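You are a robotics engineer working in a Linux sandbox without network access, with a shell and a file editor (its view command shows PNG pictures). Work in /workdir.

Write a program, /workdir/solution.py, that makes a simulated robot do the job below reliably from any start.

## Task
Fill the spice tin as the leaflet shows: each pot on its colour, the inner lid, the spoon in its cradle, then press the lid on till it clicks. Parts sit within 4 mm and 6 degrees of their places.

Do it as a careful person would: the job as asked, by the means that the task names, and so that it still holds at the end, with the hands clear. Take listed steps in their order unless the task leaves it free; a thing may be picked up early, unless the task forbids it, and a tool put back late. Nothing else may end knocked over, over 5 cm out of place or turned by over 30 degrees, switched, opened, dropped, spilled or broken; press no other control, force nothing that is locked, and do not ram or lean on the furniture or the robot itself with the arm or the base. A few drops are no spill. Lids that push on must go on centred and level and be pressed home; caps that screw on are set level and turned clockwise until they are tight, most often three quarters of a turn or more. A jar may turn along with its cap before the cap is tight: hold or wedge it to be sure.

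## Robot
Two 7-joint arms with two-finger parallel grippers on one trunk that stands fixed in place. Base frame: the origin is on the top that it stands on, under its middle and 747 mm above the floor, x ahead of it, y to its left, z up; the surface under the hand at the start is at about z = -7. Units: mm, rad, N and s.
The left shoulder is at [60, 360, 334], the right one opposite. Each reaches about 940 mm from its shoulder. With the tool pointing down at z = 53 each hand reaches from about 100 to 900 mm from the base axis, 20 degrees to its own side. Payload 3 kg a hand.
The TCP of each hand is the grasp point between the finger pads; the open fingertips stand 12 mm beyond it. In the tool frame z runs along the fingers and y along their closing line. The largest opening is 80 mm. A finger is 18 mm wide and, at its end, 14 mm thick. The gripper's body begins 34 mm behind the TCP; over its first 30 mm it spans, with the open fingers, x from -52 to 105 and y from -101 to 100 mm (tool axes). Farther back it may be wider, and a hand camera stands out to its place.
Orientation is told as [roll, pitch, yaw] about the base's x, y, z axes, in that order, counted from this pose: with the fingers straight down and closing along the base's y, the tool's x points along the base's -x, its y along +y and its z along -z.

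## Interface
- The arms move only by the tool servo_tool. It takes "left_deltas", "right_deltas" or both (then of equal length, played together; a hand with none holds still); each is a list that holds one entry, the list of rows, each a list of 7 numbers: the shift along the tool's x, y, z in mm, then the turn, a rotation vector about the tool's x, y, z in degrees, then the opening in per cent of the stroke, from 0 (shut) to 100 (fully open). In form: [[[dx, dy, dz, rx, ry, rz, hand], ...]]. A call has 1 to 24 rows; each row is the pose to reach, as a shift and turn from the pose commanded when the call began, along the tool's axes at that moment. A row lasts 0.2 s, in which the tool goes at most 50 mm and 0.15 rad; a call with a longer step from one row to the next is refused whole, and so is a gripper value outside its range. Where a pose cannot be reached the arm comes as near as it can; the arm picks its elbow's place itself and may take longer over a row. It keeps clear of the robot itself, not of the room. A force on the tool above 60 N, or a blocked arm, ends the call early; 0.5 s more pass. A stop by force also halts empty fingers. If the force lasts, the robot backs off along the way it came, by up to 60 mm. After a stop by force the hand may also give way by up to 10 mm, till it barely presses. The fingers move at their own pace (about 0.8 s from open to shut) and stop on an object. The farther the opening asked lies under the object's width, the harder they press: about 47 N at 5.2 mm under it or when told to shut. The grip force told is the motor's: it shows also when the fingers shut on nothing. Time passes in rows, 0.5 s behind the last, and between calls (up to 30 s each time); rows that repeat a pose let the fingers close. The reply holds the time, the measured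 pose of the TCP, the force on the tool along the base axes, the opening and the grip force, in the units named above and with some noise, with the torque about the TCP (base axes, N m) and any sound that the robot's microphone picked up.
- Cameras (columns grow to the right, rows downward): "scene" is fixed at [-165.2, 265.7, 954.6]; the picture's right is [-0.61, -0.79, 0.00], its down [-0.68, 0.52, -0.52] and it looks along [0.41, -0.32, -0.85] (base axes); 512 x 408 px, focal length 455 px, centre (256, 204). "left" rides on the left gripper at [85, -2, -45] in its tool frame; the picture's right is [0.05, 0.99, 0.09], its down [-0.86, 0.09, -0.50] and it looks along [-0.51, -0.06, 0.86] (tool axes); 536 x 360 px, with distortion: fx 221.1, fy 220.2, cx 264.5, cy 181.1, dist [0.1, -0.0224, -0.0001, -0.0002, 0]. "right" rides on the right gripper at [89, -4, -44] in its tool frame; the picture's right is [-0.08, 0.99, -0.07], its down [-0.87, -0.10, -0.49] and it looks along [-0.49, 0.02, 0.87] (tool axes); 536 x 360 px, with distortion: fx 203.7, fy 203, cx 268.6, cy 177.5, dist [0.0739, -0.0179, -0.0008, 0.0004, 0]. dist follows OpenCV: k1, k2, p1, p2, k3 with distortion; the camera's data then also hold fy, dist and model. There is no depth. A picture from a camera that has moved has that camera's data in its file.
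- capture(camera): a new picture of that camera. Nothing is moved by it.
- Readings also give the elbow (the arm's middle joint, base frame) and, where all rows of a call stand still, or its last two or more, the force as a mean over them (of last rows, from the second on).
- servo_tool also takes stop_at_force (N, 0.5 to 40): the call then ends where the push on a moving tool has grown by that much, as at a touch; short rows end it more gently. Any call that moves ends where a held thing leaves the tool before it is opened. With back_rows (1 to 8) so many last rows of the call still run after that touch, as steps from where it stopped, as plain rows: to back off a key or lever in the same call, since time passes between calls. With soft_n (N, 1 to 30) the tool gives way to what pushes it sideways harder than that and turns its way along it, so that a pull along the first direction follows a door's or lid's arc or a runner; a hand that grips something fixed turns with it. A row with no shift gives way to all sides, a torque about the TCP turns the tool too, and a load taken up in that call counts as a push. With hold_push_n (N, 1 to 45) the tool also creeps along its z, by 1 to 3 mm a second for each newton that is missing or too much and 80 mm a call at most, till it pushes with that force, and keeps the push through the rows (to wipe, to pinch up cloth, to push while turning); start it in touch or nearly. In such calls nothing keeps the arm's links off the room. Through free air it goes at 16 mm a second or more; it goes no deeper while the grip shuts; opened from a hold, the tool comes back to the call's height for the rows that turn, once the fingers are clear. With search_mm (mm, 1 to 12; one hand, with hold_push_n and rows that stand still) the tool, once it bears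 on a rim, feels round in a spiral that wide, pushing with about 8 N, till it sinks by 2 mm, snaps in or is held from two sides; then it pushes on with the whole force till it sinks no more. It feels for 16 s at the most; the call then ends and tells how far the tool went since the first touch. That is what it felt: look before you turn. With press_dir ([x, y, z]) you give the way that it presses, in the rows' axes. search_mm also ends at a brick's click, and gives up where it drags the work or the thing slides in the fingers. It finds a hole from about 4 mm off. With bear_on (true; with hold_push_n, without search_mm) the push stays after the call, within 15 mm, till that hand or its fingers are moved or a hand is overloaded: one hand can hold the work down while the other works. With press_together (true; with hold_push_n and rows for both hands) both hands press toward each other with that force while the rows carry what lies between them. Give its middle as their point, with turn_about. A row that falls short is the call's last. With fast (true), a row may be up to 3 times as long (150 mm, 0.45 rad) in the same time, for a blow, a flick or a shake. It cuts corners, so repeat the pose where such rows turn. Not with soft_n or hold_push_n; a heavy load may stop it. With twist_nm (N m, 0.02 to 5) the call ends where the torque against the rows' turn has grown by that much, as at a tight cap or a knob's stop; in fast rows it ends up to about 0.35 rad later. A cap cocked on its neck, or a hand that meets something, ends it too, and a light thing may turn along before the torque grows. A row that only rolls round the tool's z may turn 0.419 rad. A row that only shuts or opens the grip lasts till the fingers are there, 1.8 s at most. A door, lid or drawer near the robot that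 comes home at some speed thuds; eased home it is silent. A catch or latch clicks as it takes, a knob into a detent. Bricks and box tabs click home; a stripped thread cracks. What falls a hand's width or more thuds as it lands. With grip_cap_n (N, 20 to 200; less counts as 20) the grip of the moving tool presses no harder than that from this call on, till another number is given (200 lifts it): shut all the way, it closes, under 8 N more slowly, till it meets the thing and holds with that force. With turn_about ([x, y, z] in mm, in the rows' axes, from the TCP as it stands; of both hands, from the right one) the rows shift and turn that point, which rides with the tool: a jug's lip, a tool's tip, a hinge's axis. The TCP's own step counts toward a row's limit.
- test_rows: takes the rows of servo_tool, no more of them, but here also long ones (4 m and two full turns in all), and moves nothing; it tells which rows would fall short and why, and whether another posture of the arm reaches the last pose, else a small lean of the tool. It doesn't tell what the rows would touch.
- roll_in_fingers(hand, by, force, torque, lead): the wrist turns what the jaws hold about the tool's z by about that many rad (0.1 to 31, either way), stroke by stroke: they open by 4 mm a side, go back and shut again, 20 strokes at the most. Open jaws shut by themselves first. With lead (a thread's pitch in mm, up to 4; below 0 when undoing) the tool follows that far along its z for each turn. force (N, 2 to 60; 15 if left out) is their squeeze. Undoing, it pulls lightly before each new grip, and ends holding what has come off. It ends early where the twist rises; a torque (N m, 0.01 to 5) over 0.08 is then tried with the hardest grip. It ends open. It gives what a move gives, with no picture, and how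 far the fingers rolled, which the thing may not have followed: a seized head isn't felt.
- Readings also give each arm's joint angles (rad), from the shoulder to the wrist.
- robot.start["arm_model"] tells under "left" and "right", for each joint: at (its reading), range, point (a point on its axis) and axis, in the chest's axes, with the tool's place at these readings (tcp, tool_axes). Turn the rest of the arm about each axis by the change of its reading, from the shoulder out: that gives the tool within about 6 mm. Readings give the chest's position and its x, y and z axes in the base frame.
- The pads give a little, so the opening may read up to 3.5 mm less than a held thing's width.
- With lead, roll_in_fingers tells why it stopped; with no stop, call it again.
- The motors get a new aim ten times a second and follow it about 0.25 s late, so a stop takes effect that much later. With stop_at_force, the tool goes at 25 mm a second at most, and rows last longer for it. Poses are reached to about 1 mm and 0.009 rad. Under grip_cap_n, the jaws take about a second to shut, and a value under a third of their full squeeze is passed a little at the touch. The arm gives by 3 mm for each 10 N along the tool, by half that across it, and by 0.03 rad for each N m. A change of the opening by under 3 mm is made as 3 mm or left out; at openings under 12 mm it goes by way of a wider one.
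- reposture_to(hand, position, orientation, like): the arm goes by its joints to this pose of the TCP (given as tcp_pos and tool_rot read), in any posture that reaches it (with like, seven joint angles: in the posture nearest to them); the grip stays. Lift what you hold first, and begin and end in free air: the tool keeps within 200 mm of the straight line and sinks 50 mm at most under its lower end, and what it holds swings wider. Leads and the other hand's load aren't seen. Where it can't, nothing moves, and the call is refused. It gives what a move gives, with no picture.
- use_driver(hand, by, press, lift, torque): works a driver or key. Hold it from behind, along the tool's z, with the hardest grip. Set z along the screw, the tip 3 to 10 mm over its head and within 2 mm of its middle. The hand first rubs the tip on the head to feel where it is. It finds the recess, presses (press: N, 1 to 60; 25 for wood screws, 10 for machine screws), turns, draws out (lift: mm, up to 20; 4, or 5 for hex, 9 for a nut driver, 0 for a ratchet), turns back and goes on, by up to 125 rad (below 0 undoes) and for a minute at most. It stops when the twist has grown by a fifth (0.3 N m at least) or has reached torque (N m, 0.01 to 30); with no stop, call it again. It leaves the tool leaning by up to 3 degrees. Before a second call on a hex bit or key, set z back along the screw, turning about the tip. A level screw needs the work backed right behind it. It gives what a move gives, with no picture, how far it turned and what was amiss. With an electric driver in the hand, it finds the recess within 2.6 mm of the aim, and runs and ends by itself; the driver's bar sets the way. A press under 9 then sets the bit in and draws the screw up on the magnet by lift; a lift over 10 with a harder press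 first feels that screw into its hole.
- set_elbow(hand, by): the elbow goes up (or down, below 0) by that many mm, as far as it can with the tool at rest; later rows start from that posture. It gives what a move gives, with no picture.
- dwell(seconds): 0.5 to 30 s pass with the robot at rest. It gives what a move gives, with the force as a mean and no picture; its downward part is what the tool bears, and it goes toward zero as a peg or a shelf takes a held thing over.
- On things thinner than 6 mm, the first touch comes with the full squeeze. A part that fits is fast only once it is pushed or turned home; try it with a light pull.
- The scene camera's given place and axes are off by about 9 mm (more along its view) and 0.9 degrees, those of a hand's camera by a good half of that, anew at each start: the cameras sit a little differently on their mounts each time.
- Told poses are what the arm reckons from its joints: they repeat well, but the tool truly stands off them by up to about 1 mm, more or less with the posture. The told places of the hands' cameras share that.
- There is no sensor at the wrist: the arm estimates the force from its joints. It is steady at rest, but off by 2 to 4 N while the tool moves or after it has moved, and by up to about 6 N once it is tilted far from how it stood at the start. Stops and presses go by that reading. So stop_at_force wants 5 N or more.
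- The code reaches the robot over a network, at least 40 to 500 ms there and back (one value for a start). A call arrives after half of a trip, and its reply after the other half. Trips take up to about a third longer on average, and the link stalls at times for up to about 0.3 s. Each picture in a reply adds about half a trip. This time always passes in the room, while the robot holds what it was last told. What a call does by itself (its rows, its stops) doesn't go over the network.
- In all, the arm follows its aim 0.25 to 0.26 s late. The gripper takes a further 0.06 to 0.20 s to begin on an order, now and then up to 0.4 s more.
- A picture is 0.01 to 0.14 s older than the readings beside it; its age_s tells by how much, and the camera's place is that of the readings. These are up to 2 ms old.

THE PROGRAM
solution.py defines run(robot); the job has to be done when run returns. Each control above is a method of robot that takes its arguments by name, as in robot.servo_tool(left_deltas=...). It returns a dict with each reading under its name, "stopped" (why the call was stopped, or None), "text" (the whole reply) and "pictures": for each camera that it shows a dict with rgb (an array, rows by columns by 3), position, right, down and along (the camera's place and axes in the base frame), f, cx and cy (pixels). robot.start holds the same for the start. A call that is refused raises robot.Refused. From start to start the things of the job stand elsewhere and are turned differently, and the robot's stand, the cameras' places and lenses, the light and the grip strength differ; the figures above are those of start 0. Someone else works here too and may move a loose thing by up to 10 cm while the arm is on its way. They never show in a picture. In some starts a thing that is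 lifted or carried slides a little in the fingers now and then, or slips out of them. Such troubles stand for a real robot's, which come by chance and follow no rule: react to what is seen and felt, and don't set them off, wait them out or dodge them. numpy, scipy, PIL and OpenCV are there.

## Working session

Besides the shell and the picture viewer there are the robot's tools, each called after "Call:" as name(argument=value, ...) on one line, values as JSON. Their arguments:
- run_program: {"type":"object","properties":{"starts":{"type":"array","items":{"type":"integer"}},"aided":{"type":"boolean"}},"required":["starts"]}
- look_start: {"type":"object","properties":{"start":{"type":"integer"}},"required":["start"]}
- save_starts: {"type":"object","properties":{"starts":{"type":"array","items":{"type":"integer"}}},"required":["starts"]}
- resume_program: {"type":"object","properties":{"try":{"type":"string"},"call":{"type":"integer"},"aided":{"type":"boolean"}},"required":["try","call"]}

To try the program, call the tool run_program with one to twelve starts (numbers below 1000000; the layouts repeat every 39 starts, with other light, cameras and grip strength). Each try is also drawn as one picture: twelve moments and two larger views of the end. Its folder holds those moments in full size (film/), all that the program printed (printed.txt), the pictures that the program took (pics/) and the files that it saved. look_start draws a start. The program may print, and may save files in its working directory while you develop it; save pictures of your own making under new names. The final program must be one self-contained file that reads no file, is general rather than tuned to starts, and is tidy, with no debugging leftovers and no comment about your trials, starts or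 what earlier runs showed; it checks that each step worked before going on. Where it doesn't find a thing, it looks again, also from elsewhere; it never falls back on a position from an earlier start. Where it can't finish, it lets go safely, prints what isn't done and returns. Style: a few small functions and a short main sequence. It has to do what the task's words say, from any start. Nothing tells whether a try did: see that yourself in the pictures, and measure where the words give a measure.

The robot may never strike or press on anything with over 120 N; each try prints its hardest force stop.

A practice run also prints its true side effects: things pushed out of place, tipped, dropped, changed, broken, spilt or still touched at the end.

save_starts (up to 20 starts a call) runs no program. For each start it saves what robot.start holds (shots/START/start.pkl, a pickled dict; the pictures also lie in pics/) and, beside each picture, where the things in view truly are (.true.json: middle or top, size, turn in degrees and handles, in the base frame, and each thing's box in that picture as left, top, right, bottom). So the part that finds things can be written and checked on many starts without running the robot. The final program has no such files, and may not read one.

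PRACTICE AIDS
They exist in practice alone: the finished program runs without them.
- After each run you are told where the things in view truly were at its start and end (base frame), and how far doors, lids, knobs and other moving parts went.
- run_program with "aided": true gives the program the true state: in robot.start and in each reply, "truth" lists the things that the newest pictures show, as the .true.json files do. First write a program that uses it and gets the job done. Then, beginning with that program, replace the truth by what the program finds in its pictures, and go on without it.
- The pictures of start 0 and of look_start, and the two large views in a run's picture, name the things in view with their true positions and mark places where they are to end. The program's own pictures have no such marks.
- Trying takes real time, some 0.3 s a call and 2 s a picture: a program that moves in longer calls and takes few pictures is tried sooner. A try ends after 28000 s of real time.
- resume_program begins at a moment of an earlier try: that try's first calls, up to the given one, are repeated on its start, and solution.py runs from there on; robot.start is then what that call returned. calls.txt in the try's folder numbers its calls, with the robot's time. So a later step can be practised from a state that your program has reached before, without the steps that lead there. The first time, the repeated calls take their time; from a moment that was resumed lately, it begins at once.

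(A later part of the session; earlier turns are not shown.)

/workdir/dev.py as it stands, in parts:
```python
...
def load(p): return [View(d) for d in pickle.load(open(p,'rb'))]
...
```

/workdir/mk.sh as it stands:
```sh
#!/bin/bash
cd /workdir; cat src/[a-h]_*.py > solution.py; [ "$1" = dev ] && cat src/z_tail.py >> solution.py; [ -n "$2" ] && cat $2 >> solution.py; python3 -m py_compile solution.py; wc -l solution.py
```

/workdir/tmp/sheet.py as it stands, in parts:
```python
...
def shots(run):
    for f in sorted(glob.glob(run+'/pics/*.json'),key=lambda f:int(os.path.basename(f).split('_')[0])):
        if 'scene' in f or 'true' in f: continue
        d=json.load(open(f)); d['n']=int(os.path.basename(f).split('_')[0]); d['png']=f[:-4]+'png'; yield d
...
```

```bash
cd /workdir && cat src/a_head.py src/b_parts.py
```

```text
"""Fill the spice tin: seven pots, the inner lid, the spoon, then press the lid on.

Lengths are in mm. A pose is a 4 x 4 matrix in the base frame; a thing's own frame lies
in the middle of its foot, with z up. Things are found by matching their outlines to the
pictures of the hand cameras.
"""
import copy
import itertools
import re
from collections import namedtuple
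from contextlib import suppress

import cv2
import numpy as np
from numpy.lib.stride_tricks import sliding_window_view
from numpy.linalg import inv, norm
from scipy.optimize import linear_sum_assignment
from scipy.spatial.transform import Rotation


# ---------------------------------------------------------------- poses

def shift(x=0.0, y=0.0, z=0.0):
    pose = np.eye(4)
    pose[:3, 3] = x, y, z
    return pose


def turn(x=0.0, y=0.0, z=0.0):
    pose = np.eye(4)
    pose[:3, :3] = cv2.Rodrigues(np.array([x, y, z], float))[0]
    return pose


def grow(factor):
    return np.diag([factor, factor, factor, 1.0])


def apply(pose, points):
    return points @ pose[:3, :3].T + pose[:3, 3]


def apart(poses, pose):
    """How far poses are from a pose, with a degree counting about as much as 1.5 mm."""
    return norm((poses - pose) @ grow(60), axis=(-2, -1))


def heading(pose):
    """The turn about the vertical of a roughly upright frame."""
    return np.arctan2(pose[1, 0] - pose[0, 1], pose[0, 0] + pose[1, 1])


def wrap(angle):
    return (angle + np.pi) % (2 * np.pi) - np.pi


def around(count):
    return np.arange(count) * 2 * np.pi / count


def unit(vectors):
    return vectors / (norm(vectors, axis=-1, keepdims=True) + 1e-9)


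def lattice(*axes):
    return np.array(list(itertools.product(*axes)), float)


DOWN = turn(y=np.pi)


# ---------------------------------------------------------------- the parts

def loop(half_x, half_y=None, x=0.0, y=0.0, corner=None):
    """Evenly spaced points, anticlockwise, on a circle, an oval or a rounded box."""
    half = np.array([half_x, half_y or half_x], float)
    bend = half if corner is None else corner
    angle = (np.arange(73) + 0.5) * np.pi / 36
    rays = np.c_[np.cos(angle), np.sin(angle)]
    points = (x, y) + np.sign(rays) * (half - bend) + rays * bend
    run = np.r_[0, np.cumsum(norm(np.diff(points, axis=0), axis=1))]
    stops = np.linspace(0, run[-1], int(16 + run[-1] / 7), endpoint=False)
    return np.column_stack([np.interp(stops, run, column) for column in points.T])


def at_height(plan, z):
    return np.concatenate([plan, np.full((len(plan), 1), z)], axis=1)


def disc(radius, bottom, top):
    return 0, 0, 0, radius, bottom, top


# Sizes are those of a set with a 200 mm tin; the true scale is measured on the tin.
# walls: (loop, bottom, top); tubes: (x, y, inner radius, outer radius, bottom, top);
# skin: points that show the colour.
Shape = namedtuple("Shape", "walls tubes skin holds is_round")
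# A place to grip: how wide it is, the fingertips' height and x, how far askew they come, what it counts against it.
Hold = namedtuple("Hold", "width tips x askew price", defaults=(0, 0, 0))

WELLS = np.r_[[(0.0, 0.0)], 63.4 * np.c_[np.cos(around(6)), np.sin(around(6))]]
FLOOR, WELL_TOP, LEDGE, LID_SEAT, RIM = 4.0, 14.0, 60.0, 64.0, 74.0
CRADLE = shift(0, -48, LEDGE + 6)
BOARD, SPOON_REST = 12.0, 7.0
ON_SIDE, ON_KNOB = 1.57, 2.43  # the tilts at which a toppled pot rests

TIN = Shape(
    walls=[(loop(99.8), RIM, RIM), (loop(96.5), RIM, RIM), (loop(93), LEDGE, LEDGE)]
    + [(loop(21.5, x=x, y=y), 4.4, 4.4) for x, y in WELLS],
    tubes=[(0, 0, 96.5, 100, 0, RIM), (0, 0, 93, 100, 0, LEDGE), disc(93, -60, FLOOR)]
    + [(x, y, 29, 31.7, 0, WELL_TOP) for x, y in WELLS],
    skin=at_height(loop(12), 4.4), holds=[], is_round=False)
POT = Shape(
    walls=[(loop(27.4), 1.0, 36.1), (loop(27.5), 36.1, 36.1), (loop(22.3), 36.3, 36.3),
           (loop(7.8), 34.3, 52.2)],
    tubes=[disc(27.3, 0, 34), (0, 0, 22.3, 27.3, 0, 36), disc(7.8, 34, 52.7)],
    skin=np.vstack([at_height(loop(r), z) for r, z in ((27.5, 7), (27.5, 30), (25, 36), (8, 46))]),
    holds=[Hold(15.5, 38), Hold(15.5, 42.5, price=6)], is_round=True)
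INNER_LID = Shape(
    walls=[(loop(95.6), 2.2, 2.2), (loop(9), 3, 17.5), (loop(50, 17, y=-48, corner=11), 3, 9.5)],
    tubes=[disc(95.6, 0, 2.5), disc(9, 3, 18.3)]
    + [(x, -48, 0, 15, 3, 6) for x in (-33, -11, 11, 33)],
    skin=np.vstack([at_height(loop(5), 18.3), at_height(loop(40, 9, y=-48), 6)]),
    holds=[Hold(18, 4.5)], is_round=False)
SPOON = Shape(
    walls=[(loop(17.1, 12.2, x=-27), 7.7, 7.7), (loop(15.7, 10.8, x=-27), 7.7, 7.7),
           (loop(27.1, 5.4, x=16.5, corner=4), 3.5, 5)],
    tubes=[(-27, 0, 0, 11, 0, 8)] + [(x, 0, 0, 4.5, 0, 8) for x in range(-11, 40, 10)],
    skin=np.vstack([at_height(loop(12, 7, x=-27), 8), at_height(loop(22, 2, x=17), 8)]),
    holds=[Hold(11, 3, x, price=x / 20) for x in (2, 17, 33)] + [Hold(24, 3, -27, price=1.5)]
    + [Hold(11, 3, 15, askew, price=7 * abs(askew)) for askew in (-1, -0.6, 0.6, 1)], is_round=False)
LID = Shape(
    walls=[(loop(103.8), 22, 22), (loop(104.4), 0, 21.2), (loop(15), 22.5, 42.5)],
    tubes=[disc(104.4, 0, 21.5), disc(15, 22, 44)],
    skin=np.vstack([at_height(loop(9), 44), at_height(loop(15.2), 34)]),
    holds=[Hold(30, 26.5)], is_round=True)

# Colours as red, green and blue shares of the white board's.
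POT_COLOURS = {  # in the leaflet's order
    "purple": (0.54, 0.37, 0.66), "red": (0.74, 0.29, 0.28), "yellow": (0.94, 0.81, 0.27),
    "orange": (0.95, 0.53, 0.28), "green": (0.36, 0.57, 0.33), "blue": (0.33, 0.47, 0.79),
    "black": (0.32, 0.30, 0.28)}
BRASS, WALNUT, CHARCOAL = (0.74, 0.62, 0.29), (0.50, 0.38, 0.30), (0.29, 0.29, 0.29)


class Thing:
    """A shape with a size and a pose; a part also has a colour and a seat in the tin."""

    def __init__(self, name, shape, scale=1.0, pose=None, colour=None, seat=None):
        self.name, self.shape, self.scale, self.pose = name, shape, scale, pose
        self.colour, self.seat = colour, seat
        self.radius = scale * max(np.hypot(x, y) + r for x, y, _, r, _, _ in shape.tubes)
        self.height = scale * max(tube[5] for tube in shape.tubes)
        self.is_wide = self.radius > 60

    def at(self, pose):
        twin = copy.copy(self)
        twin.pose = pose
        return twin

    @property
    def middle(self):
        return apply(self.pose, np.array([0, 0, self.height / 2]))

    @property
    def corners(self):
        return apply(self.frame, np.vstack([at_height(plan, z) for plan, *ends in self.shape.walls for z in ends]))

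    @property
    def is_toppled(self):
        return self.shape is POT and self.pose[2, 2] < 0.6

    @property
    def frame(self):
        return self.pose @ grow(self.scale)

    def settled(self):
        """This thing, turned about its middle to the nearest tilt at which it can rest on a flat top."""
        tilt = np.arccos(np.clip(self.pose[2, 2], -1, 1))
        change = min(np.array([0, ON_SIDE, ON_KNOB] if self.shape is POT else [0]) - tilt, key=abs)
        axis = unit(np.cross((0, 0, 1), self.pose[:3, 2]))
        return self.at(shift(*self.middle) @ turn(*change * axis) @ shift(*-self.middle) @ self.pose)

    def resting(self, attitude, level):
        """This thing at the origin in that attitude, with its lowest point at that level."""
        return self.at(shift(z=level - self.at(attitude).corners[:, 2].min()) @ attitude)

    def hides(self, points, eye):
        """Which of the points lie behind this thing, seen from the eye."""
        points, eye = apply(inv(self.frame), points), apply(inv(self.frame), eye)
        x, y, inner, outer, bottom, top = np.array(self.shape.tubes).T[..., None]
        dx, dy, dz = (eye - points).T + 1e-9
        px, py = points[:, 0] - x, points[:, 1] - y
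        ends = (np.array([bottom + 0.6, top - 0.6]) - points[:, 2]) / dz
        enter, leave = np.clip(np.sort(ends, axis=0), 0, 1)
        nearest = np.clip(-(px * dx + py * dy) / (dx * dx + dy * dy), enter, leave)
        first, middle, last = (np.hypot(px + t * dx, py + t * dy) for t in (enter, nearest, leave))
        crossed = (middle < outer - 0.6) & (np.maximum(first, last) > inner + 0.6)
        return (crossed & (leave > enter)).any(axis=0)

    def distance(self, points):
        """How far the points are from this thing (below zero inside it)."""
        px, py, pz = np.moveaxis(apply(inv(self.frame), points), -1, 0)
        least = np.inf
        for x, y, inner, outer, bottom, top in self.shape.tubes:
            radius = np.sqrt((px - x) ** 2 + (py - y) ** 2)
            across = np.maximum(radius - outer, inner - radius)
            least = np.minimum(least, np.maximum(across, np.maximum(pz - top, bottom - pz)))
        return least * self.scale

    def offset(self, pose):
        """How far this thing is from that pose, in mm and in degrees."""
        step = inv(pose) @ self.pose
        cosine = step[2, 2] if self.shape.is_round else (np.trace(step[:3, :3]) - 1) / 2
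        return norm(self.middle - self.at(pose).middle), np.degrees(np.arccos(np.clip(cosine, -1, 1)))


def silhouette(shape, eye):
    """Points on the outline of a shape as the eye sees it, and the outline's directions."""
    points, tangents = [], []
    for plan, bottom, top in shape.walls:
        along = at_height(unit(np.roll(plan, -1, axis=0) - np.roll(plan, 1, axis=0)), 0)
        facing = along[:, 1] * (eye[0] - plan[:, 0]) > along[:, 0] * (eye[1] - plan[:, 1])
        for z, shown in ((top, facing != (eye[2] > top)), (bottom, facing | (eye[2] < bottom))):
            points.append(at_height(plan[shown], z))
            tangents.append(along[shown])
        flanks = plan[facing != np.roll(facing, 1)]
        for z in np.arange(bottom + 2, top - 1, 3.0):
            points.append(at_height(flanks, z))
            tangents.append(at_height(0 * flanks, 1))
    return np.vstack(points), np.vstack(tangents)


def restings(thing, levels, tilts=(0,)):
    """The ways in which a thing may rest on those levels, at those tilts."""
    slants = [turn(tilt * np.cos(way), tilt * np.sin(way))
              for tilt in tilts for way in around(int(1 + 24 * np.sin(tilt)))]
    yaws = around(1 if thing.shape.is_round else 24 if any(tilts) else 48)
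    return [thing.resting(slant @ turn(z=yaw) @ shift(z=-thing.height / 3), level)
            for slant in slants for yaw in yaws for level in levels]


def joined(tin, contents):
    """The tin and the parts in it as one thing."""
    walls, tubes = list(TIN.walls), list(TIN.tubes)
    for part in contents:
        place, z = apply(inv(tin.frame), part.middle)[:2], part.seat[2, 3]
        spin = turn(z=heading(inv(tin.pose) @ part.pose))[:2, :2]
        walls += [(plan @ spin.T + place, bottom + z, top + z) for plan, bottom, top in part.shape.walls]
        tubes += [np.add((*spin @ tube[:2], *tube[2:]), (*place, 0, 0, z, z)) for tube in part.shape.tubes]
    return Thing(tin.name, TIN._replace(walls=walls, tubes=tubes), tin.scale, tin.pose)
```

Call:
run_program(starts=[1129], aided=true)

```text
start 1129: the program ran to its end; ended at 674 s after 489 calls; force stops 0; side effects: none; picture: runs/050_start1129/film.png
truly, at the start (base frame, mm): yellow spice pot middle [347.0, 346.0, 20.0], turned 7.0 degrees; red spice pot middle [324.0, 87.0, 31.0], turned -62.0 degrees; green spice pot middle [467.0, -43.0, 31.0], turned -180.0 degrees; black spice pot middle [191.0, 129.0, 31.0], turned -139.0 degrees; blue spice pot middle [221.0, 207.0, 31.0], turned -12.0 degrees; orange spice pot middle [424.0, 249.0, 31.0], turned 15.0 degrees; purple spice pot middle [357.0, 195.0, 31.0], turned -12.0 degrees; flat inner lid middle [438.0, -265.0, 13.0], turned -115.0 degrees; brass spice spoon middle [231.0, -272.0, 12.0], turned -66.0 degrees; spice tin lid middle [266.0, -545.0, 23.0], turned 152.0 degrees; leaflet middle [633.0, -206.0, 126.0], turned -83.0 degrees; white prep board middle [346.0, -138.0, 2.0], turned -84.0 degrees; steel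 spice tin middle [310.0, -66.0, 42.0], turned -84.0 degrees
truly, at the end (base frame, mm): flat inner lid middle [323.0, -63.0, 75.0], turned -82.0 degrees; brass spice spoon middle [274.0, -69.0, 75.0], turned -82.0 degrees; spice tin lid middle [321.0, -62.0, 92.0], turned 159.0 degrees; steel spice tin middle [321.0, -62.0, 42.0], turned -82.0 degrees; white prep board middle [361.0, -132.0, 2.0], turned -82.0 degrees; wooden tasting tray middle [437.0, 843.0, 2.0], turned -83.0 degrees; leaflet middle [633.0, -206.0, 126.0], turned -83.0 degrees
Mishap with the spoon: the fingers missed the spoon.
Mishap with the spoon: the fingers missed the spoon.
Done: the tin is filled and its lid has clicked home.
```

```bash
cd /workdir && ./mk.sh && awk '/PUT spoon/{f=1} /PUT lid/{f=0} f' runs/050_start1129/log.txt | cut -c1-260
```

```text
1359 solution.py
 382.3 PUT spoon
 382.3   seated? False [211.7  12.4] (0.0s)
 382.3   move right STOPOVER spo [ 436.4 -293.8    3.7] c36 (10.0s)
 396.0      servo r [ 234.8 -286.8  148.8] rot [-0. 38. 51.] F [ 1.5 -1.1  0.3] w 64.6 q [ 0.6 -0.3 -0.   3.  -0.2  1.2 -0.2] 
 396.0   track #61 ok sc0.51 mm0.07 spoon c[ 230.4 -272.8   15. ] yaw-67.0 tilt8.2 ERR [-0.6 -0.8  3. ] dyaw -1.0 ttilt 5 (0.1s)
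 398.1      servo r [ 236.  -284.6  148.6] rot [-7. 45. 74.] F [-0.3 -3.3  1.1] w 39.6 q [ 0.7 -0.3  0.1  3.  -0.5  1.2 -0.2] 
 402.6      servo r [ 237.6 -261.7   53.4] rot [-6. 45. 74.] F [-0.5 -3.8  1.3] w 39.6 q [ 0.7  0.2  0.1  2.9 -0.6  0.9  0. ] 
 402.6   track #62 ok sc0.46 mm0.16 spoon c[ 230.3 -272.8   15. ] yaw-65.8 tilt0.0 ERR [-0.7 -0.8  3. ] dyaw 0.2 ttilt 5 (0.1s)
 406.0      servo r [ 237.1 -286.8   28.1] rot [-0. 38. 80.] F [-0.5 -0.9  0. ] w 39.6 q [ 0.6  0.2  0.   2.9 -0.8  0.7 -0. ] 
 407.6      servo r [ 237.1 -286.8   28. ] rot [-0. 38. 80.] F [ 0.7 -3.   0.6] w 0.0 q [ 0.6  0.2  0.   2.9 -0.8  0.7 -0. ] 
 407.6 TROUBLE the fingers missed the spoon
 408.9      servo r [ 237.  -286.8   28. ] rot [-0. 38. 80.] F [ 0.7 -3.   0.6] w 20.0 q [ 0.6  0.2  0.   2.9 -0.8  0.7 -0. ] 
 409.9      servo r [ 239.2 -272.    48.1] rot [-0. 38. 80.] F [-0.2 -1.3  3.1] w 20.0 q [ 0.6  0.1  0.1  2.9 -0.7  0.7 -0.1] 
 411.6      servo r [ 238.7 -272.6  148.5] rot [-0. 38. 80.] F [ 1.8 -2.8  0.6] w 20.0 q [ 0.7 -0.4  0.1  3.  -0.4  1.1 -0.4] 
 414.8      servo r [ 289.8 -242.3  198. ] rot [ 0. 34. 27.] F [ 0.9 -1.4  2.3] w 20.0 q [ 0.5 -0.3 -0.   2.7 -0.   1.3  0. ] 
 416.7      servo r [ 348.4 -278.4  213.7] rot [-0. 49. -3.] F [ 1.9 -1.5  2.1] w 20.0 q [ 0.4 -0.  -0.2  2.4  0.2  1.6  0.1] 
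 422.3      servo r [ 319.9 -372.1  201.5] rot [  0. -23. 132.] F [ 1.1 -1.8  0.9] w 20.0 q [ 0.3 -0.6 -0.5  2.9 -0.   1.  -2.4] 
 422.3   SEEK #67 True spoon c[ 235.9 -272.4    7.8] yaw-73.6 tilt0.0 ERR [ 0.9 -0.4 -0.2] dyaw 1.4 ttilt 0 (4.0s)
 422.3   track #67 ok sc0.59 mm0.25 tin c[312.8 -66.8  41.6] yaw-83.5 tilt0.0 ERR [-0.2 -0.8 -0.4] dyaw -0.5 ttilt 0 (0.4s)
 422.3   seated? False [213.3   9.9] (0.0s)
 422.3   move left STOPOVER spo [382.9 183.2   3.7] c35 (10.4s)
 438.4      servo r [ 320.5 -373.3  320.7] rot [  0. -23. 132.] F [ 0.3 -0.2  1.6] w 20.0 q [ 0.3 -0.8 -0.4  2.7 -0.   1.4 -2.3] 
 442.6      repos r [ 404.2 -736.5  320.1] rot [  0.   0. -47.] F [ 0.6 -2.8 -0.3] w 20.0 q [ 0.4 -0.3 -1.2  2.2 -0.3  1.1  0.2] 
 445.3      repos l [ 187.9 -102.2  320.1] rot [  0.  -0. -39.] F [ 2.   2.2 -0.7] w 24.2 q [ 1.2 -0.2  0.1  2.3  0.   1.   0.6] 
 447.6      servo l [ 241.  -287.   147.7] rot [ -0.  26. -39.] F [1.7 0.6 2.5] w 40.2 q [1.2 0.8 0.  1.2 0.2 1.5 0.5] 
 447.6   track #68 ok sc0.77 mm0.15 spoon c[ 235.  -272.6    7.8] yaw-75.4 tilt0.0 ERR [-0.  -0.6 -0.2] dyaw -0.4 ttilt 0 (0.1s)
 449.7      servo l [ 238.6 -286.9  148.8] rot [  0.  20. -18.] F [ 1.9 -0.2  0.7] w 64.2 q [1.2 0.7 0.  1.5 0.3 1.2 0.8] 
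 454.3      servo l [ 248.9 -291.    50.5] rot [ -0.  20. -18.] F [ 2.1  2.1 -0.8] w 64.2 q [1.2 0.9 0.  1.4 0.3 1.1 0.7] 
 454.3   track #69 ok sc0.72 mm0.20 spoon c[ 235.3 -272.4    7.8] yaw-75.1 tilt0.0 ERR [ 0.3 -0.4 -0.2] dyaw -0.1 ttilt 0 (0.1s)
 457.2      servo l [ 241.2 -288.3   24.9] rot [  1.  20. -18.] F [2.8 1.4 7.5] w 64.4 q [1.2 0.9 0.  1.4 0.3 1.  0.7] 
 459.0      servo l [ 239.2 -290.3   26.6] rot [ -0.  20. -18.] F [-1.6  1.1 12.4] w 0.0 q [1.2 0.9 0.  1.4 0.3 1.  0.7] 
 459.0 TROUBLE the fingers missed the spoon
 460.8      servo l [ 239.1 -290.3   26.7] rot [ -0.  20. -18.] F [0.5 1.1 0.1] w 20.0 q [1.2 0.9 0.  1.4 0.3 1.  0.7] 
 461.8      servo l [ 248.2 -290.6   44.6] rot [  0.  20. -18.] F [ 1.1  0.8 -0.4] w 20.0 q [1.2 0.9 0.  1.4 0.3 1.1 0.7] 
 463.5      servo l [ 247.7 -289.9  148.1] rot [  0.  20. -18.] F [ 1.2  1.6 -0.4] w 20.0 q [1.2 0.7 0.  1.5 0.3 1.2 0.8] 
 465.5      servo l [ 252.8 -288.9  209.7] rot [ -0.  20. -45.] F [ 1.8  2.1 -1.7] w 20.0 q [1.2 0.7 0.1 1.3 0.1 1.5 0.4] 
 471.1      servo l [ 321.3 -294.4  230.2] rot [  0.  -8. 165.] F [ 0.3 -0.2 -0.7] w 20.0 q [ 0.8  0.7  0.5  1.4 -0.2  1.2 -2.1] 
 476.7      servo l [ 342.6 -251.3  217.4] rot [-29.  30. -34.] F [ 0.8  0.7 -0.9] w 20.0 q [0.9 0.7 0.1 1.4 0.6 1.4 0.3] 
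 478.5      servo l [ 349.3 -241.   213.8] rot [ 0. 49. 16.] F [ 1.4 -1.9  1.1] w 20.0 q [0.8 0.7 0.1 1.4 0.7 1.4 0.9] 
 478.5   SEEK #74 True spoon c[ 235.  -273.9    7.8] yaw-67.2 tilt0.0 ERR [ 1.  -0.9 -0.2] dyaw -0.2 ttilt 0 (3.8s)
 478.5   track #74 ok sc0.58 mm0.25 tin c[315.3 -68.6  41.6] yaw-83.1 tilt0.0 ERR [ 0.3 -0.6 -0.4] dyaw -0.1 ttilt 0 (0.4s)
 478.5   seated? False [213.2  16. ] (0.0s)
 478.5   move left STOPOVER spo [303.4 174.3   3.7] c32 (11.1s)
 499.7      servo l [ 276.9 -272.7  170.2] rot [ -22.  -17. -134.] F [3.  0.3 0.8] w 40.0 q [ 0.8  0.7  0.4  1.4  0.1  1.3 -1.3] 
 502.6      servo l [ 240.1 -287.5  149. ] rot [ -0. -20. 147.] F [ 1.9  1.1 -0.8] w 40.0 q [ 0.8  0.8  0.5  1.4 -0.2  1.3 -2.3] 
 502.6   track #75 ok sc0.67 mm0.23 spoon c[ 234.7 -273.9    7.8] yaw-67.2 tilt0.0 ERR [ 0.7 -0.9 -0.2] dyaw -0.2 ttilt 0 (0.1s)
 504.9      servo l [ 240.9 -288.2  148.4] rot [  0. -20. 147.] F [ 1.5  0.3 -0.2] w 40.0 q [ 0.8  0.8  0.5  1.4 -0.2  1.3 -2.4] 
 509.4      servo l [ 250.5 -294.2   51.2] rot [  0. -20. 147.] F [1.5 2.8 0.3] w 40.0 q [ 0.9  1.   0.5  1.3 -0.2  1.2 -2.4] 
 509.4   track #76 ok sc0.57 mm0.09 spoon c[ 234.9 -274.     7.8] yaw-67.2 tilt0.0 ERR [ 0.9 -1.  -0.2] dyaw -0.2 ttilt 0 (0.1s)
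 512.6      servo l [ 240.5 -288.3   20.3] rot [ -0. -20. 147.] F [2.4 0.7 0.4] w 40.0 q [ 0.9  1.   0.5  1.4 -0.2  1.1 -2.4] 
 514.1      servo l [ 239.  -288.5   22.1] rot [ -0. -20. 147.] F [-2.3 -1.8  3.4] w 10.3 q [ 0.9  1.   0.5  1.4 -0.2  1.1 -2.4] 
 515.1      servo l [ 241.5 -288.4   32.1] rot [ -0. -20. 147.] F [ 2.1  1.1 -1.7] w 10.3 q [ 0.9  1.   0.5  1.4 -0.2  1.1 -2.4] 
 516.9      servo l [ 240.3 -287.8  148.9] rot [ -0. -20. 147.] F [ 1.9  1.4 -1.3] w 10.3 q [ 0.8  0.8  0.5  1.4 -0.2  1.3 -2.3] 
 521.6      servo l [317.7 176.6 147.8] rot [  -0.  -20. -173.] F [ 2.2  0.4 -0.7] w 10.3 q [ 0.1 -0.2  0.4  2.8  0.4  0.9 -2.8] 
 521.6   track held #77 ok sc0.46 mm-1.00 spoon c[304.  174.7 134.2] yaw5.9 tilt0.1 ERR [4.  0.7 0.2] dyaw -1.1 ttilt 1 (0.0s)
 527.0      servo l [317.2 175.4  38.9] rot [   0.  -20. -173.] F [ 1.5  1.7 -1.4] w 10.3 q [ 0.1  0.2  0.4  2.8  0.3  0.5 -2.8] 
 528.8      servo l [317.3 176.8  29.3] rot [  -0.  -20. -173.] F [1.6 2.6 0.4] w 10.3 q [ 0.2  0.3  0.4  2.8  0.3  0.4 -2.7] 
 530.8      servo l [317.6 175.6  21.9] rot [  -0.  -20. -173.] F [0.7 1.5 0.1] w 10.3 q [ 0.2  0.3  0.4  2.8  0.3  0.4 -2.7] stopped in row 7 (left hand): TOUCH
 530.8   lower ok dz 0.4 (0.1s)
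 531.6      servo l [317.2 176.2  23.2] rot [  -0.  -20. -173.] F [ 0.   1.4 -1.5] w 10.3 q [ 0.2  0.3  0.4  2.8  0.3  0.4 -2.7] 
 533.0      servo l [317.1 176.2  23.2] rot [  -0.  -20. -173.] F [ 0.3  1.4 -1.1] w 20.2 q [ 0.2  0.3  0.4  2.8  0.3  0.4 -2.7] 
 533.9      servo l [325.7 176.9  46.6] rot [  -0.  -20. -173.] F [ 3.3  0.4 -0.1] w 20.2 q [ 0.1  0.2  0.4  2.8  0.3  0.5 -2.8] 
 535.7      servo l [324.9 176.9 148.8] rot [  -0.  -20. -173.] F [ 0.1  1.3 -1. ] w 20.2 q [ 0.1 -0.2  0.4  2.8  0.4  0.9 -2.8] 
 535.7   track #79 ok sc0.54 mm0.24 spoon c[299.3 173.7   7.8] yaw6.5 tilt0.0 ERR [ 0.3 -0.3 -0.2] dyaw -0.5 ttilt 0 (0.1s)
 535.7   seated? False [258.9  89.7] (0.0s)
 535.7   seated? False [258.9  89.7] (0.0s)
 535.7   move left (0.2s)
 541.6      servo l [316.3 167.7 148.6] rot [ -7.  10. -30.] F [ 1.9  2.3 -0.6] w 26.2 q [-0.1 -0.3  0.8  2.8  0.5  0.8 -0.3] 
 543.4      servo l [301.7 174.  148.9] rot [ 0. 10.  7.] F [ 0.6  1.8 -0.8] w 26.2 q [-0.1 -0.4  0.9  2.9  0.6  0.8  0.3] 
 543.4   track #80 ok sc0.49 mm0.24 spoon c[299.9 173.9   7.8] yaw7.0 tilt0.0 ERR [ 0.9 -0.1 -0.2] dyaw 0.0 ttilt 0 (0.1s)
 545.5      servo l [302.  173.7 148.6] rot [ 0. 10.  6.] F [ 0.7  1.7 -0.9] w 26.2 q [-0.1 -0.4  0.9  2.9  0.6  0.8  0.2] 
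 550.0      servo l [307.6 174.9  51.6] rot [ 0. 10.  7.] F [-0.2  2.  -1.4] w 26.2 q [-0.2  0.2  0.8  2.9 -0.1  0.3  0.7] 
 550.0   track #81 ok sc0.60 mm0.19 spoon c[299.9 173.9   7.8] yaw6.9 tilt0.0 ERR [ 0.9 -0.1 -0.2] dyaw -0.1 ttilt 0 (0.1s)
 553.1      servo l [301.3 174.3  20.3] rot [ 0. 10.  7.] F [ 2.5  1.4 -0.6] w 26.2 q [ 0.   0.3  0.5  2.9 -0.3  0.2  0.9] 
 554.7      servo l [301.2 174.3  20.3] rot [ 0. 10.  7.] F [ 2.4  1.4 -0.6] w 10.6 q [ 0.   0.3  0.5  2.9 -0.3  0.2  0.9] 
 555.6      servo l [301.4 174.6  31.9] rot [ 0. 10.  7.] F [ 0.5  2.1 -0.2] w 10.6 q [-0.1  0.3  0.6  2.9 -0.2  0.2  0.8] 
 557.5      servo l [301.8 175.  148.5] rot [-0. 10.  7.] F [ 1.1 -0.5 -1. ] w 10.6 q [-0.2 -0.5  1.   2.9  0.7  0.8  0.2] 
 561.7      servo l [266.4 -77.1 148.7] rot [  0.  10. -83.] F [ 1.2  2.2 -1. ] w 10.6 q [ 0.1  0.4  1.1  2.3 -0.5  0.9  0.1] 
 561.7   track #82 LOST sc0.35 mm-1.00 tin c[315.3 -68.6  41.6] yaw-83.1 tilt0.0 ERR [-6.7 -6.6 -0.4] dyaw -1.1 ttilt 0 (0.4s)
 561.7   track #82 LOST sc0.35 mm-1.00 tin c[315.3 -68.6  41.6] yaw-83.1 tilt0.0 ERR [-6.7 -6.6 -0.4] dyaw -1.1 ttilt 0 (0.4s)
 564.5      servo l [326.9 -88.9 209. ] rot [  0.  20. -59.] F [ 2.3  0.6 -0.8] w 10.6 q [ 0.1  0.5  1.   2.  -0.4  1.3  0.3] 
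 564.5   track #83 ok sc0.44 mm0.25 tin c[325.9 -62.9  41.6] yaw-82.9 tilt0.0 ERR [ 3.9 -0.9 -0.4] dyaw -0.9 ttilt 0 (0.4s)
 566.8      servo l [277.  -70.1 148.8] rot [  0.  10. -83.] F [ 2.3  0.6 -1.6] w 10.6 q [ 0.   0.4  1.1  2.3 -0.5  0.9  0. ] 
 566.8   track #84 ok sc0.63 mm0.22 inner lid c[321.4 -61.8  74.4] yaw-82.2 tilt0.1 ERR [ 0.4  0.2 -0.6] dyaw -0.2 ttilt 0 (0.1s)
 566.8   track held #84 ok sc0.70 mm-1.00 spoon c[276.9 -68.9 136.7] yaw-83.4 tilt1.1 ERR [-0.1 -0.9 -0.3] dyaw -0.4 ttilt 0 (0.0s)
 569.4      servo l [273.1 -70.4 104.1] rot [ -1.  11. -82.] F [ 0.7  1.2 -0.7] w 10.6 q [ 0.2  0.5  0.9  2.3 -0.6  0.8  0.1] 
 571.0      servo l [273.3 -69.8  94.9] rot [  0.  10. -82.] F [ 0.6  2.  -0.7] w 10.6 q [ 0.2  0.5  0.9  2.3 -0.7  0.8  0.2] 
 573.0      servo l [273.7 -70.7  90.1] rot [  0.  10. -82.] F [ 0.8  1.5 -1.1] w 10.6 q [ 0.2  0.5  0.9  2.3 -0.7  0.8  0.2] stopped in row 7 (left hand): TOUCH
 573.0   lower ok dz 2.7 (0.1s)
 573.8      servo l [273.5 -69.7  91.7] rot [  0.  10. -82.] F [ 0.9  0.7 -2.4] w 10.6 q [ 0.2  0.5  0.9  2.3 -0.7  0.8  0.2] 
 575.1      servo l [273.5 -69.8  91.7] rot [  0.  11. -82.] F [ 1.4  0.5 -1.3] w 20.5 q [ 0.2  0.5  0.9  2.3 -0.7  0.8  0.2] 
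 576.1      servo l [273.9 -74.4 115.8] rot [  0.  11. -82.] F [-1.3  1.2 -1.3] w 20.5 q [ 0.1  0.5  1.   2.3 -0.6  0.9  0.1] 
 577.2      servo l [273.6 -74.3 148.2] rot [  0.  11. -82.] F [ 2.1  1.1 -1.7] w 20.5 q [ 0.1  0.4  1.   2.3 -0.5  0.9  0.1] 
 577.2   track #86 ok sc0.73 mm0.21 spoon c[273.2 -67.8  75.3] yaw-81.6 tilt0.0 ERR [ 0.2 -0.8  0.3] dyaw 0.4 ttilt 0 (0.1s)
 577.2   seated? True [0.8 0.6] (0.0s)
 577.2   track #86 ok sc0.83 mm0.25 tin c[322.6 -62.1  41.6] yaw-83.0 tilt0.0 ERR [ 0.6 -0.1 -0.4] dyaw -1.0 ttilt 0 (0.9s)
 577.2   seated? False [3.8 0.7] (0.0s)
 577.2   seated? False [3.8 0.7] (0.0s)
 577.2   move left (0.2s)
 580.5      servo l [274.2 -70.  149.4] rot [ -0.  -0. -82.] F [ 0.3  0.5 -1.2] w 26.5 q [-0.1  0.3  1.1  2.4 -0.5  0.6  0. ] 
 580.5   track #87 ok sc0.67 mm0.14 spoon c[273.2 -67.9  75.3] yaw-81.8 tilt0.0 ERR [ 0.2 -0.9  0.3] dyaw 0.2 ttilt 0 (0.1s)
 582.7      servo l [273.2 -69.4 148.4] rot [  0.  -0. -82.] F [ 1.7 -0.1 -0.6] w 26.5 q [-0.1  0.3  1.1  2.5 -0.5  0.6  0. ] 
 584.5      servo l [273.1 -70.5 118.3] rot [  0.   0. -82.] F [1.8 1.  0.3] w 26.5 q [ 0.1  0.4  1.   2.4 -0.6  0.6  0.1] 
 584.5   track #88 ok sc0.67 mm0.20 spoon c[273.  -67.9  75.3] yaw-81.8 tilt0.0 ERR [-0.  -0.9  0.3] dyaw 0.2 ttilt 0 (0.1s)
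 587.7      servo l [273.5 -70.3  88.7] rot [  0.  -0. -82.] F [0.8 3.5 5.1] w 26.5 q [ 0.2  0.5  0.9  2.4 -0.7  0.5  0.2] 
 589.1      servo l [273.3 -70.4  88.7] rot [  0.  -0. -82.] F [0.9 1.7 4.6] w 10.6 q [ 0.2  0.5  0.9  2.4 -0.7  0.5  0.2] 
 590.0      servo l [273.  -69.7  98.4] rot [  0.  -0. -82.] F [ 0.3  0.4 -0.6] w 10.6 q [ 0.1  0.4  0.9  2.4 -0.7  0.5  0.2] 
 591.3      servo l [273.6 -69.2 148. ] rot [  0.  -0. -82.] F [-0.2  2.  -1.8] w 10.6 q [-0.1  0.3  1.1  2.5 -0.5  0.6  0. ] 
 593.1      servo l [269.4 -69.8 149.6] rot [  0.  -0. -82.] F [-0.1  2.  -2.3] w 10.6 q [-0.1  0.3  1.1  2.5 -0.5  0.6  0. ] 
 593.1   track #89 ok sc0.62 mm0.25 tin c[322.4 -62.2  41.6] yaw-82.9 tilt0.0 ERR [ 0.4 -0.2 -0.4] dyaw -0.9 ttilt 0 (0.5s)
 593.1   track #89 ok sc0.74 mm0.17 inner lid c[323.3 -62.6  74.4] yaw-81.8 tilt0.1 ERR [ 0.3 -0.6 -0.6] dyaw 0.2 ttilt 0 (0.1s)
 593.1   track held #89 ok sc0.66 mm-1.00 spoon c[268.7 -67.5 136.6] yaw-82.7 tilt0.3 ERR [-0.3 -0.5  0.6] dyaw -0.7 ttilt 0 (0.0s)
 596.3      servo l [275.6 -72.5 104.8] rot [  0.  -0. -81.] F [ 3.2  3.1 -1.2] w 10.6 q [ 0.1  0.4  0.9  2.4 -0.7  0.6  0.2] 
 597.9      servo l [274.8 -71.9  96.3] rot [  0.   0. -81.] F [ 2.1  0.8 -0.1] w 10.6 q [ 0.1  0.4  0.9  2.4 -0.7  0.6  0.2] 
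 600.0      servo l [276.5 -72.3  89. ] rot [  0.   0. -82.] F [2.5 1.2 0.2] w 10.6 q [ 0.2  0.5  0.9  2.4 -0.7  0.5  0.2] stopped in row 7 (left hand): TOUCH
 600.0   lower ok dz 0.8 (0.1s)
 600.7      servo l [276.4 -71.4  89.4] rot [  0.   0. -82.] F [ 2.9  0.1 -1.1] w 10.6 q [ 0.2  0.5  0.9  2.4 -0.7  0.5  0.2] 
 602.1      servo l [275.7 -71.2  89.9] rot [  0.   0. -82.] F [ 2.4  0.6 -1.5] w 20.5 q [ 0.2  0.5  0.9  2.4 -0.7  0.5  0.2] 
 603.2      servo l [275.7 -71.6 115.4] rot [  0.   0. -82.] F [ 0.4  1.2 -1.1] w 20.5 q [ 0.1  0.4  1.   2.4 -0.6  0.6  0.1] 
 604.4      servo l [276.4 -71.5 148.4] rot [  0.   0. -81.] F [1.1 0.7 0.1] w 20.5 q [-0.   0.3  1.1  2.4 -0.5  0.6  0. ] 
 604.4   track #91 ok sc0.70 mm0.15 spoon c[274.8 -69.7  75.3] yaw-81.7 tilt0.0 ERR [-0.2 -0.7  0.3] dyaw 0.3 ttilt 0 (0.1s)
 604.4   seated? True [0.1 0.1] (0.0s)
 604.4   track #91 ok sc0.64 mm0.25 tin c[322.5 -62.6  41.6] yaw-83.2 tilt0.0 ERR [ 0.5 -0.6 -0.4] dyaw -1.2 ttilt 0 (0.9s)
 604.4   seated? True [0.1 0.3] (0.0s)
 608.5      servo l [331.3 -54.  198.7] rot [  -0.    6. -133.] F [ 0.9  2.2 -1.3] w 20.5 q [-0.4  0.3  1.4  2.3 -0.6  0.9 -0.9] 
 611.7      servo l [318.6 -50.1 198.2] rot [  0.   6. -73.] F [ 0.7 -0.5 -0.8] w 20.5 q [-0.2  0.2  1.3  2.4 -0.3  0.8 -0.1] 
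 614.8      servo l [311.3 -57.7 199.1] rot [  0.   6. -28.] F [ 1.2  1.8 -1.5] w 20.5 q [-0.1  0.1  1.1  2.4 -0.1  0.8  0.6] 
 614.8   track #94 ok sc0.70 mm0.09 inner lid c[323.8 -63.4  74.4] yaw-81.6 tilt0.0 ERR [-0.2 -0.4 -0.6] dyaw 0.4 ttilt 0 (0.2s)
 614.8   seated? True [1.5 1.6] (0.0s)
 614.8 ok inner lid
 614.8   seated? True [1.5 1.6] (0.0s)
 614.8   seated? True [1.5 1.6] (0.0s)
 614.8   track #94 ok sc0.71 mm0.08 spoon c[275.4 -69.1  75.3] yaw-80.7 tilt0.0 ERR [ 0.4 -0.1  0.3] dyaw 1.3 ttilt 0 (0.2s)
 614.8   seated? True [1.4 0.9] (0.0s)
 614.8 ok spoon
 614.8   seated? True [1.4 0.9] (0.0s)
 614.8   seated? True [1.4 0.9] (0.0s)
```

```bash
cd /workdir && ls shots | tr '\n' ' '; ls -d runs/*start* | sed 's/.*start//' | awk '{if ($1%39==37) print $1}' | sort | uniq -c; python3 - <<'E'
import glob,json,numpy as np,os
for d in sorted(glob.glob('shots/*'),key=lambda s:int(s.split('/')[-1])):
    T={}
    for f in glob.glob(d+'/pics/*.true.json'):
        j=json.load(open(f))
        for t in (j if isinstance(j,list) else j.get('things',j)): T[t['name']]=t
    s,t=T.get('brass spice spoon'),T.get('steel spice tin')
    if s and t:
        a=np.radians(t['yaw']); R=np.array([[np.cos(a),np.sin(a)],[-np.sin(a),np.cos(a)]])
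        d2=np.array(s['centre'])-t['centre']; sc=t['size'][0]/200 if 'size' in t else 1
        print(d,(R@d2[:2]/sc).round(),round(d2[2]/sc),(s['yaw']-t['yaw']+180)%360-180,s.get('tilt'),round(sc,3))
E
```

```text
0 1 10 105 11 113 12 13 131 14 144 15 152 16 17 170 18 19 2 20 21 22 23 24 25 26 27 28 29 3 30 31 32 33 34 35 36 37 38 39 4 5 53 6 66 7 74 8 9 92       1 1012
      2 1129
      1 115
      1 193
      2 37
shots/0 [185. -72.] -26 0.0 0 1.08
shots/1 [205. -84.] -27 0.0 0 0.975
shots/2 [195. -78.] -26 0.0 0 1.0
shots/4 [185. -79.] -27 0.0 0 1.08
shots/5 [206. -87.] -26 0.0 0 0.96
shots/6 [208. -85.] -26 0.0 0 0.94
shots/8 [193. -56.] -29 166.0 5 1.025
shots/9 [210. -85.] -26 0.0 0 0.955
shots/11 [202. -82.] -26 0.0 0 0.99
shots/12 [190. -76.] -27 0.0 0 1.035
shots/13 [200. -80.] -26 0.0 0 1.04
shots/15 [193. -81.] -27 0.0 0 1.01
shots/16 [234. -90.] -26 -175.0 0 0.935
shots/18 [198. -82.] -25 0.0 0 0.985
shots/19 [220. -89.] -26 28.0 0 0.935
shots/20 [199. -79.] -27 0.0 0 0.995
shots/21 [195. -77.] -26 0.0 0 1.02
shots/23 [209. -85.] -26 0.0 0 0.935
shots/25 [213. -87.] -26 0.0 0 0.94
shots/27 [199. -77.] -27 0.0 0 1.05
shots/29 [195. -82.] -27 0.0 0 1.01
shots/30 [218. -84.] -26 0.0 0 0.955
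shots/31 [207. -84.] -26 0.0 0 0.96
shots/33 [202. -87.] -26 -29.0 0 1.0
shots/34 [199. -82.] -27 0.0 0 1.015
shots/35 [209. -86.] -26 -167.0 0 0.945
shots/37 [193. -99.] -29 17.0 5 1.02
shots/38 [202. -83.] -25 -180.0 0 1.025
shots/39 [185. -72.] -26 0.0 0 1.08
shots/66 [199. -77.] -27 0.0 0 1.05
shots/105 [199. -77.] -27 0.0 0 1.05
shots/131 [203. -83.] -26 0.0 0 1.0
```

```bash
cd /workdir && cat src/f_find.py
```

```text
# ---------------------------------------------------------------- finding

# The merit of a find that ends a search, and the least that counts near the old place and in a last, wide search.
SURE_FIND, NEAR_FIND, WIDE_FIND = 0.45, 0.27, 0.18


def find_tin(bench, views):
    """Find the tin in a survey, then measure it and true up the cameras from close by."""
    guesses = [Thing("tin", TIN, scale, shift(z=6) @ turn(z=yaw))
               for scale, yaw in lattice((0.93, 1.0, 1.07), around(24)[:4])]
    fits = [fit(rough, views, spread=(8, 8, 8, 0, 0, 0.1), reach=14)
            for rough in itertools.islice(hunt(guesses, views, tiling(AREA)), 9)]
    if not fits:
        return False
    tin, _ = measure_tin(max(fits, key=lambda pair: pair[1])[0], views)
    bench.tin, _ = read_wells(tin, views)
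    bench.layout = bench.tin.pose
    for arm in bench.arms[::-1]:
        views += bench.survey(arm, OUTER_SIGHTS)
        views += [bench.look_at(tin.middle, arm.sign * slant, 220) for slant in (0.4, -0.8, -2.0)]
    tin, score = measure_tin(tin, views)
    bench.tin, bench.wells = read_wells(tin, views)
    bench.layout = bench.tin.pose
    return score > GOOD_FIT


def find_everything(bench):
    """Survey the table for the tin and the parts, and look again for any that is missing."""
    for _ in range(3):
        views = []
        for arm in bench.arms:
            views += bench.survey(arm, INNER_SIGHTS)
            centre_camera(arm, views[-len(INNER_SIGHTS):])
        if find_tin(bench, views):
            break
    else:
        raise Trouble("the tin is nowhere to be seen")
    kinds = [[(name + " pot", POT, POT_COLOURS[name], seat) for name, seat in bench.wells.items()],
             [("inner lid", INNER_LID, CHARCOAL, shift(z=LEDGE))],
             [("spoon", SPOON, BRASS, CRADLE)], [("lid", LID, WALNUT, shift(z=LID_SEAT))]]
    for kind in kinds:
        group = [Thing(name, shape, bench.tin.scale, None, colour, seat) for name, shape, colour, seat in kind]
        levels = [2, -BOARD] + [SPOON_REST + 2] * (group[0].shape is SPOON)
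        guesses = restings(group[0], bench.layout[2, 3] + np.array(levels))
        for part, (_, pose) in search(group, guesses, views, tiling(bench.area), bench.known()).items():
            update(bench, part, pose)
        bench.parts += group
    for part in bench.parts:
        if part.pose is None:
            with suppress(Trouble):  # it is sought again when its turn comes
                find(bench, part)


def model_of(bench, thing, contents):
    """What to match to the pictures for this thing (the tin with those contents), and what may hide it."""
    if thing is bench.tin:
        return joined(thing, contents), bench.known(thing, *contents)
    return thing, bench.known(thing)


def update(bench, thing, pose):
    """Note a new pose. The tin takes its contents along; a level part stands at one of a few heights."""
    if thing is bench.tin:
        for part in bench.seated:
            part.pose = pose @ inv(thing.pose) @ part.pose
    elif thing is not bench.arm.load and pose[2, 2] > 0.9995:
        levels, limit = [-BOARD, 0, thing.scale * SPOON_REST * (thing.shape is SPOON)], 4.5
        if bench.is_over_tin(pose):
            levels, limit = [thing.scale * thing.seat[2, 3]], 2
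        change = min(bench.layout[2, 3] - pose[2, 3] + np.array(levels), key=abs)
        pose = shift(z=change * (abs(change) < limit)) @ pose
    thing.pose = pose


def track(bench, thing, *earlier):
    """Update a thing's pose from the present picture and earlier ones. False if it isn't near its old place."""
    view, is_tin, is_held = bench.arm.look(), thing is bench.tin, thing is bench.arm.load
    model, covers = model_of(bench, thing, [part for part in bench.seated if part.shape is POT])
    seen, score = refit(model, [view, *earlier], covers, ON_TABLE if is_tin else IN_HAND if is_held else AT_REST)
    least = FAIR_FIT if is_tin or norm(seen.middle - model.middle) < 4 else GOOD_FIT
    if score < least or not (is_held or mismatch(seen, thing.colour, [view], covers) < FAR_COLOUR):
        return False
    update(bench, thing, seen.pose)
    return True


def is_there(bench, part):
    """Whether the present picture by itself shows the part at its noted pose."""
    return fit(part, [bench.arm.look()], bench.known(part), AT_REST, reach=3)[1] > FAIR_FIT / 2


def whereabouts(bench, model, views, area, covers):
    """Guesses at how a lost thing may rest, likeliest first, and the tiles on which to try them."""
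    board, tiles = bench.layout[2, 3], tiling(area)
    if model.seat is None:
        yield [model.at(shift(z=board) @ turn(z=heading(model.pose) + yaw)) for yaw in (-0.3, 0, 0.3)], tiles
        return
    for levels in ((-BOARD, 2, 10), [RIM - 6]):
        yield restings(model, board + np.array(levels)), tiles
    ways = [((-8, LEDGE), [0.2]), ([-4], (0.4, 0.65))]
    if model.shape is POT:
        tiles = tiles_in_colour(model.at(shift(z=board + 8)), views, area, covers)
        ways = [((-BOARD, 3, 40), [1.57]), ((-BOARD, 3), [2.43]), ((-8, 8, 24, 40), (0, 0.3, 0.6, 0.9, 1.25, 1.9))]
    for levels, tilts in ways:
        yield restings(model, board + np.array(levels), tilts), tiles


def seek(bench, thing, views, area, least_merit):
    """Search an area for a thing that has been moved or has fallen."""
    (model, covers), finds = model_of(bench, thing, bench.seated), [(0, None)]
    for guesses, tiles in whereabouts(bench, model, views, area, covers):
        finds += search([model], guesses, views, tiles, covers).values()
        merit, pose = max(finds, key=lambda pair: pair[0])
        if merit > SURE_FIND:
            break
    if merit > least_merit:
        update(bench, thing, pose)
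    return merit > least_merit


def find_nearby(bench, thing, views, anew):
    """Look for a thing round its old place, from several sides. Adds its pictures to the views."""
    spot = np.r_[thing.middle[:2], bench.layout[2, 3] + 30]
    bench.use_nearer(spot)
    views.append(bench.look_at(spot, 0, 250, 0.45))
    if not anew and track(bench, thing):
        return True
    for slant in itertools.islice(bench.slants, 2):
        views.append(bench.look_at(spot, bench.arm.sign * slant, 290, 0.1, views))
    return seek(bench, thing, views, (spot[:2] - 180, spot[:2] + 180), NEAR_FIND)


def comb(bench):
    """Pictures of the whole table: from high up, then from closer by and from other sides each time."""
    views = [view for arm in bench.arms for view in bench.survey(arm, INNER_SIGHTS + OUTER_SIGHTS)]
    for spot in apply(bench.layout, lattice((400, 220, -200, -380), (-70, 90), [0])):
        with suppress(NoWay):
            bench.use_nearer(spot)
            views.append(bench.look_at(spot, bench.arm.sign * next(bench.slants), 290, 0.1))
    return views


def find(bench, thing, anew=False):
    """Bring a thing's pose up to date, looking ever more widely unless it is at its old place."""
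    views = [bench.arm.look()]
    if thing.pose is not None:
        with suppress(NoWay):
            if (not anew and track(bench, thing)) or find_nearby(bench, thing, views, anew):
                return
    if not bench.arm.load:
        views += comb(bench)
    if not seek(bench, thing, views, bench.area, WIDE_FIND):
        raise Trouble(f"the {thing.name} is nowhere to be seen")
```

```bash
cd /workdir && python3 - <<'E'
import pickle,cv2,numpy as np
S=pickle.load(open('runs/050_start1129/shots.pkl','rb'))
I=[]
for k in (61,62,63,64,68,69,70,75,76):
    im=cv2.imdecode(S[k]['rgb'],1)[...,::-1].copy(); cv2.putText(im,str(k),(2,14),0,0.5,(0,0,255),1); I.append(im)
cv2.imwrite('tmp/v.png',np.vstack([np.hstack(I[k:k+3]) for k in range(0,9,3)]))
last={}
for k,s in enumerate(S):
    for t in s['truth'] or []:
        if t['name'] in('brass spice spoon','white prep board'):
            x=(t['centre'],t['yaw'],t['tilt'])
            if last.get(t['name'])!=x: print(k,s['tag'],t['name'],x); last[t['name']]=x
E
```

```text
0 4.5 brass spice spoon ([231.0, -272.0, 12.0], -66.0, 5)
0 4.5 white prep board ([346.0, -138.0, 2.0], -84.0, 0)
63 409.9 brass spice spoon ([235.0, -272.0, 8.0], -75.0, 0)
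63 409.9 white prep board ([350.0, -137.0, 2.0], -83.0, 0)
70 461.8 brass spice spoon ([234.0, -273.0, 8.0], -67.0, 0)
70 461.8 white prep board ([353.0, -139.0, 2.0], -83.0, 0)
77 521.6 brass spice spoon ([300.0, 174.0, 134.0], 7.0, 1)
77 521.6 white prep board ([361.0, -132.0, 2.0], -82.0, 0)
78 533.9 brass spice spoon ([299.0, 174.0, 8.0], 7.0, 0)
82 561.7 brass spice spoon ([266.0, -75.0, 137.0], -83.0, 0)
83 564.5 brass spice spoon ([325.0, -85.0, 197.0], -59.0, 10)
84 566.8 brass spice spoon ([277.0, -68.0, 137.0], -83.0, 0)
85 576.1 brass spice spoon ([273.0, -67.0, 75.0], -82.0, 0)
89 593.1 brass spice spoon ([269.0, -67.0, 136.0], -82.0, 0)
90 603.2 brass spice spoon ([275.0, -69.0, 75.0], -82.0, 0)
99 660.4 brass spice spoon ([274.0, -69.0, 75.0], -82.0, 0)
```

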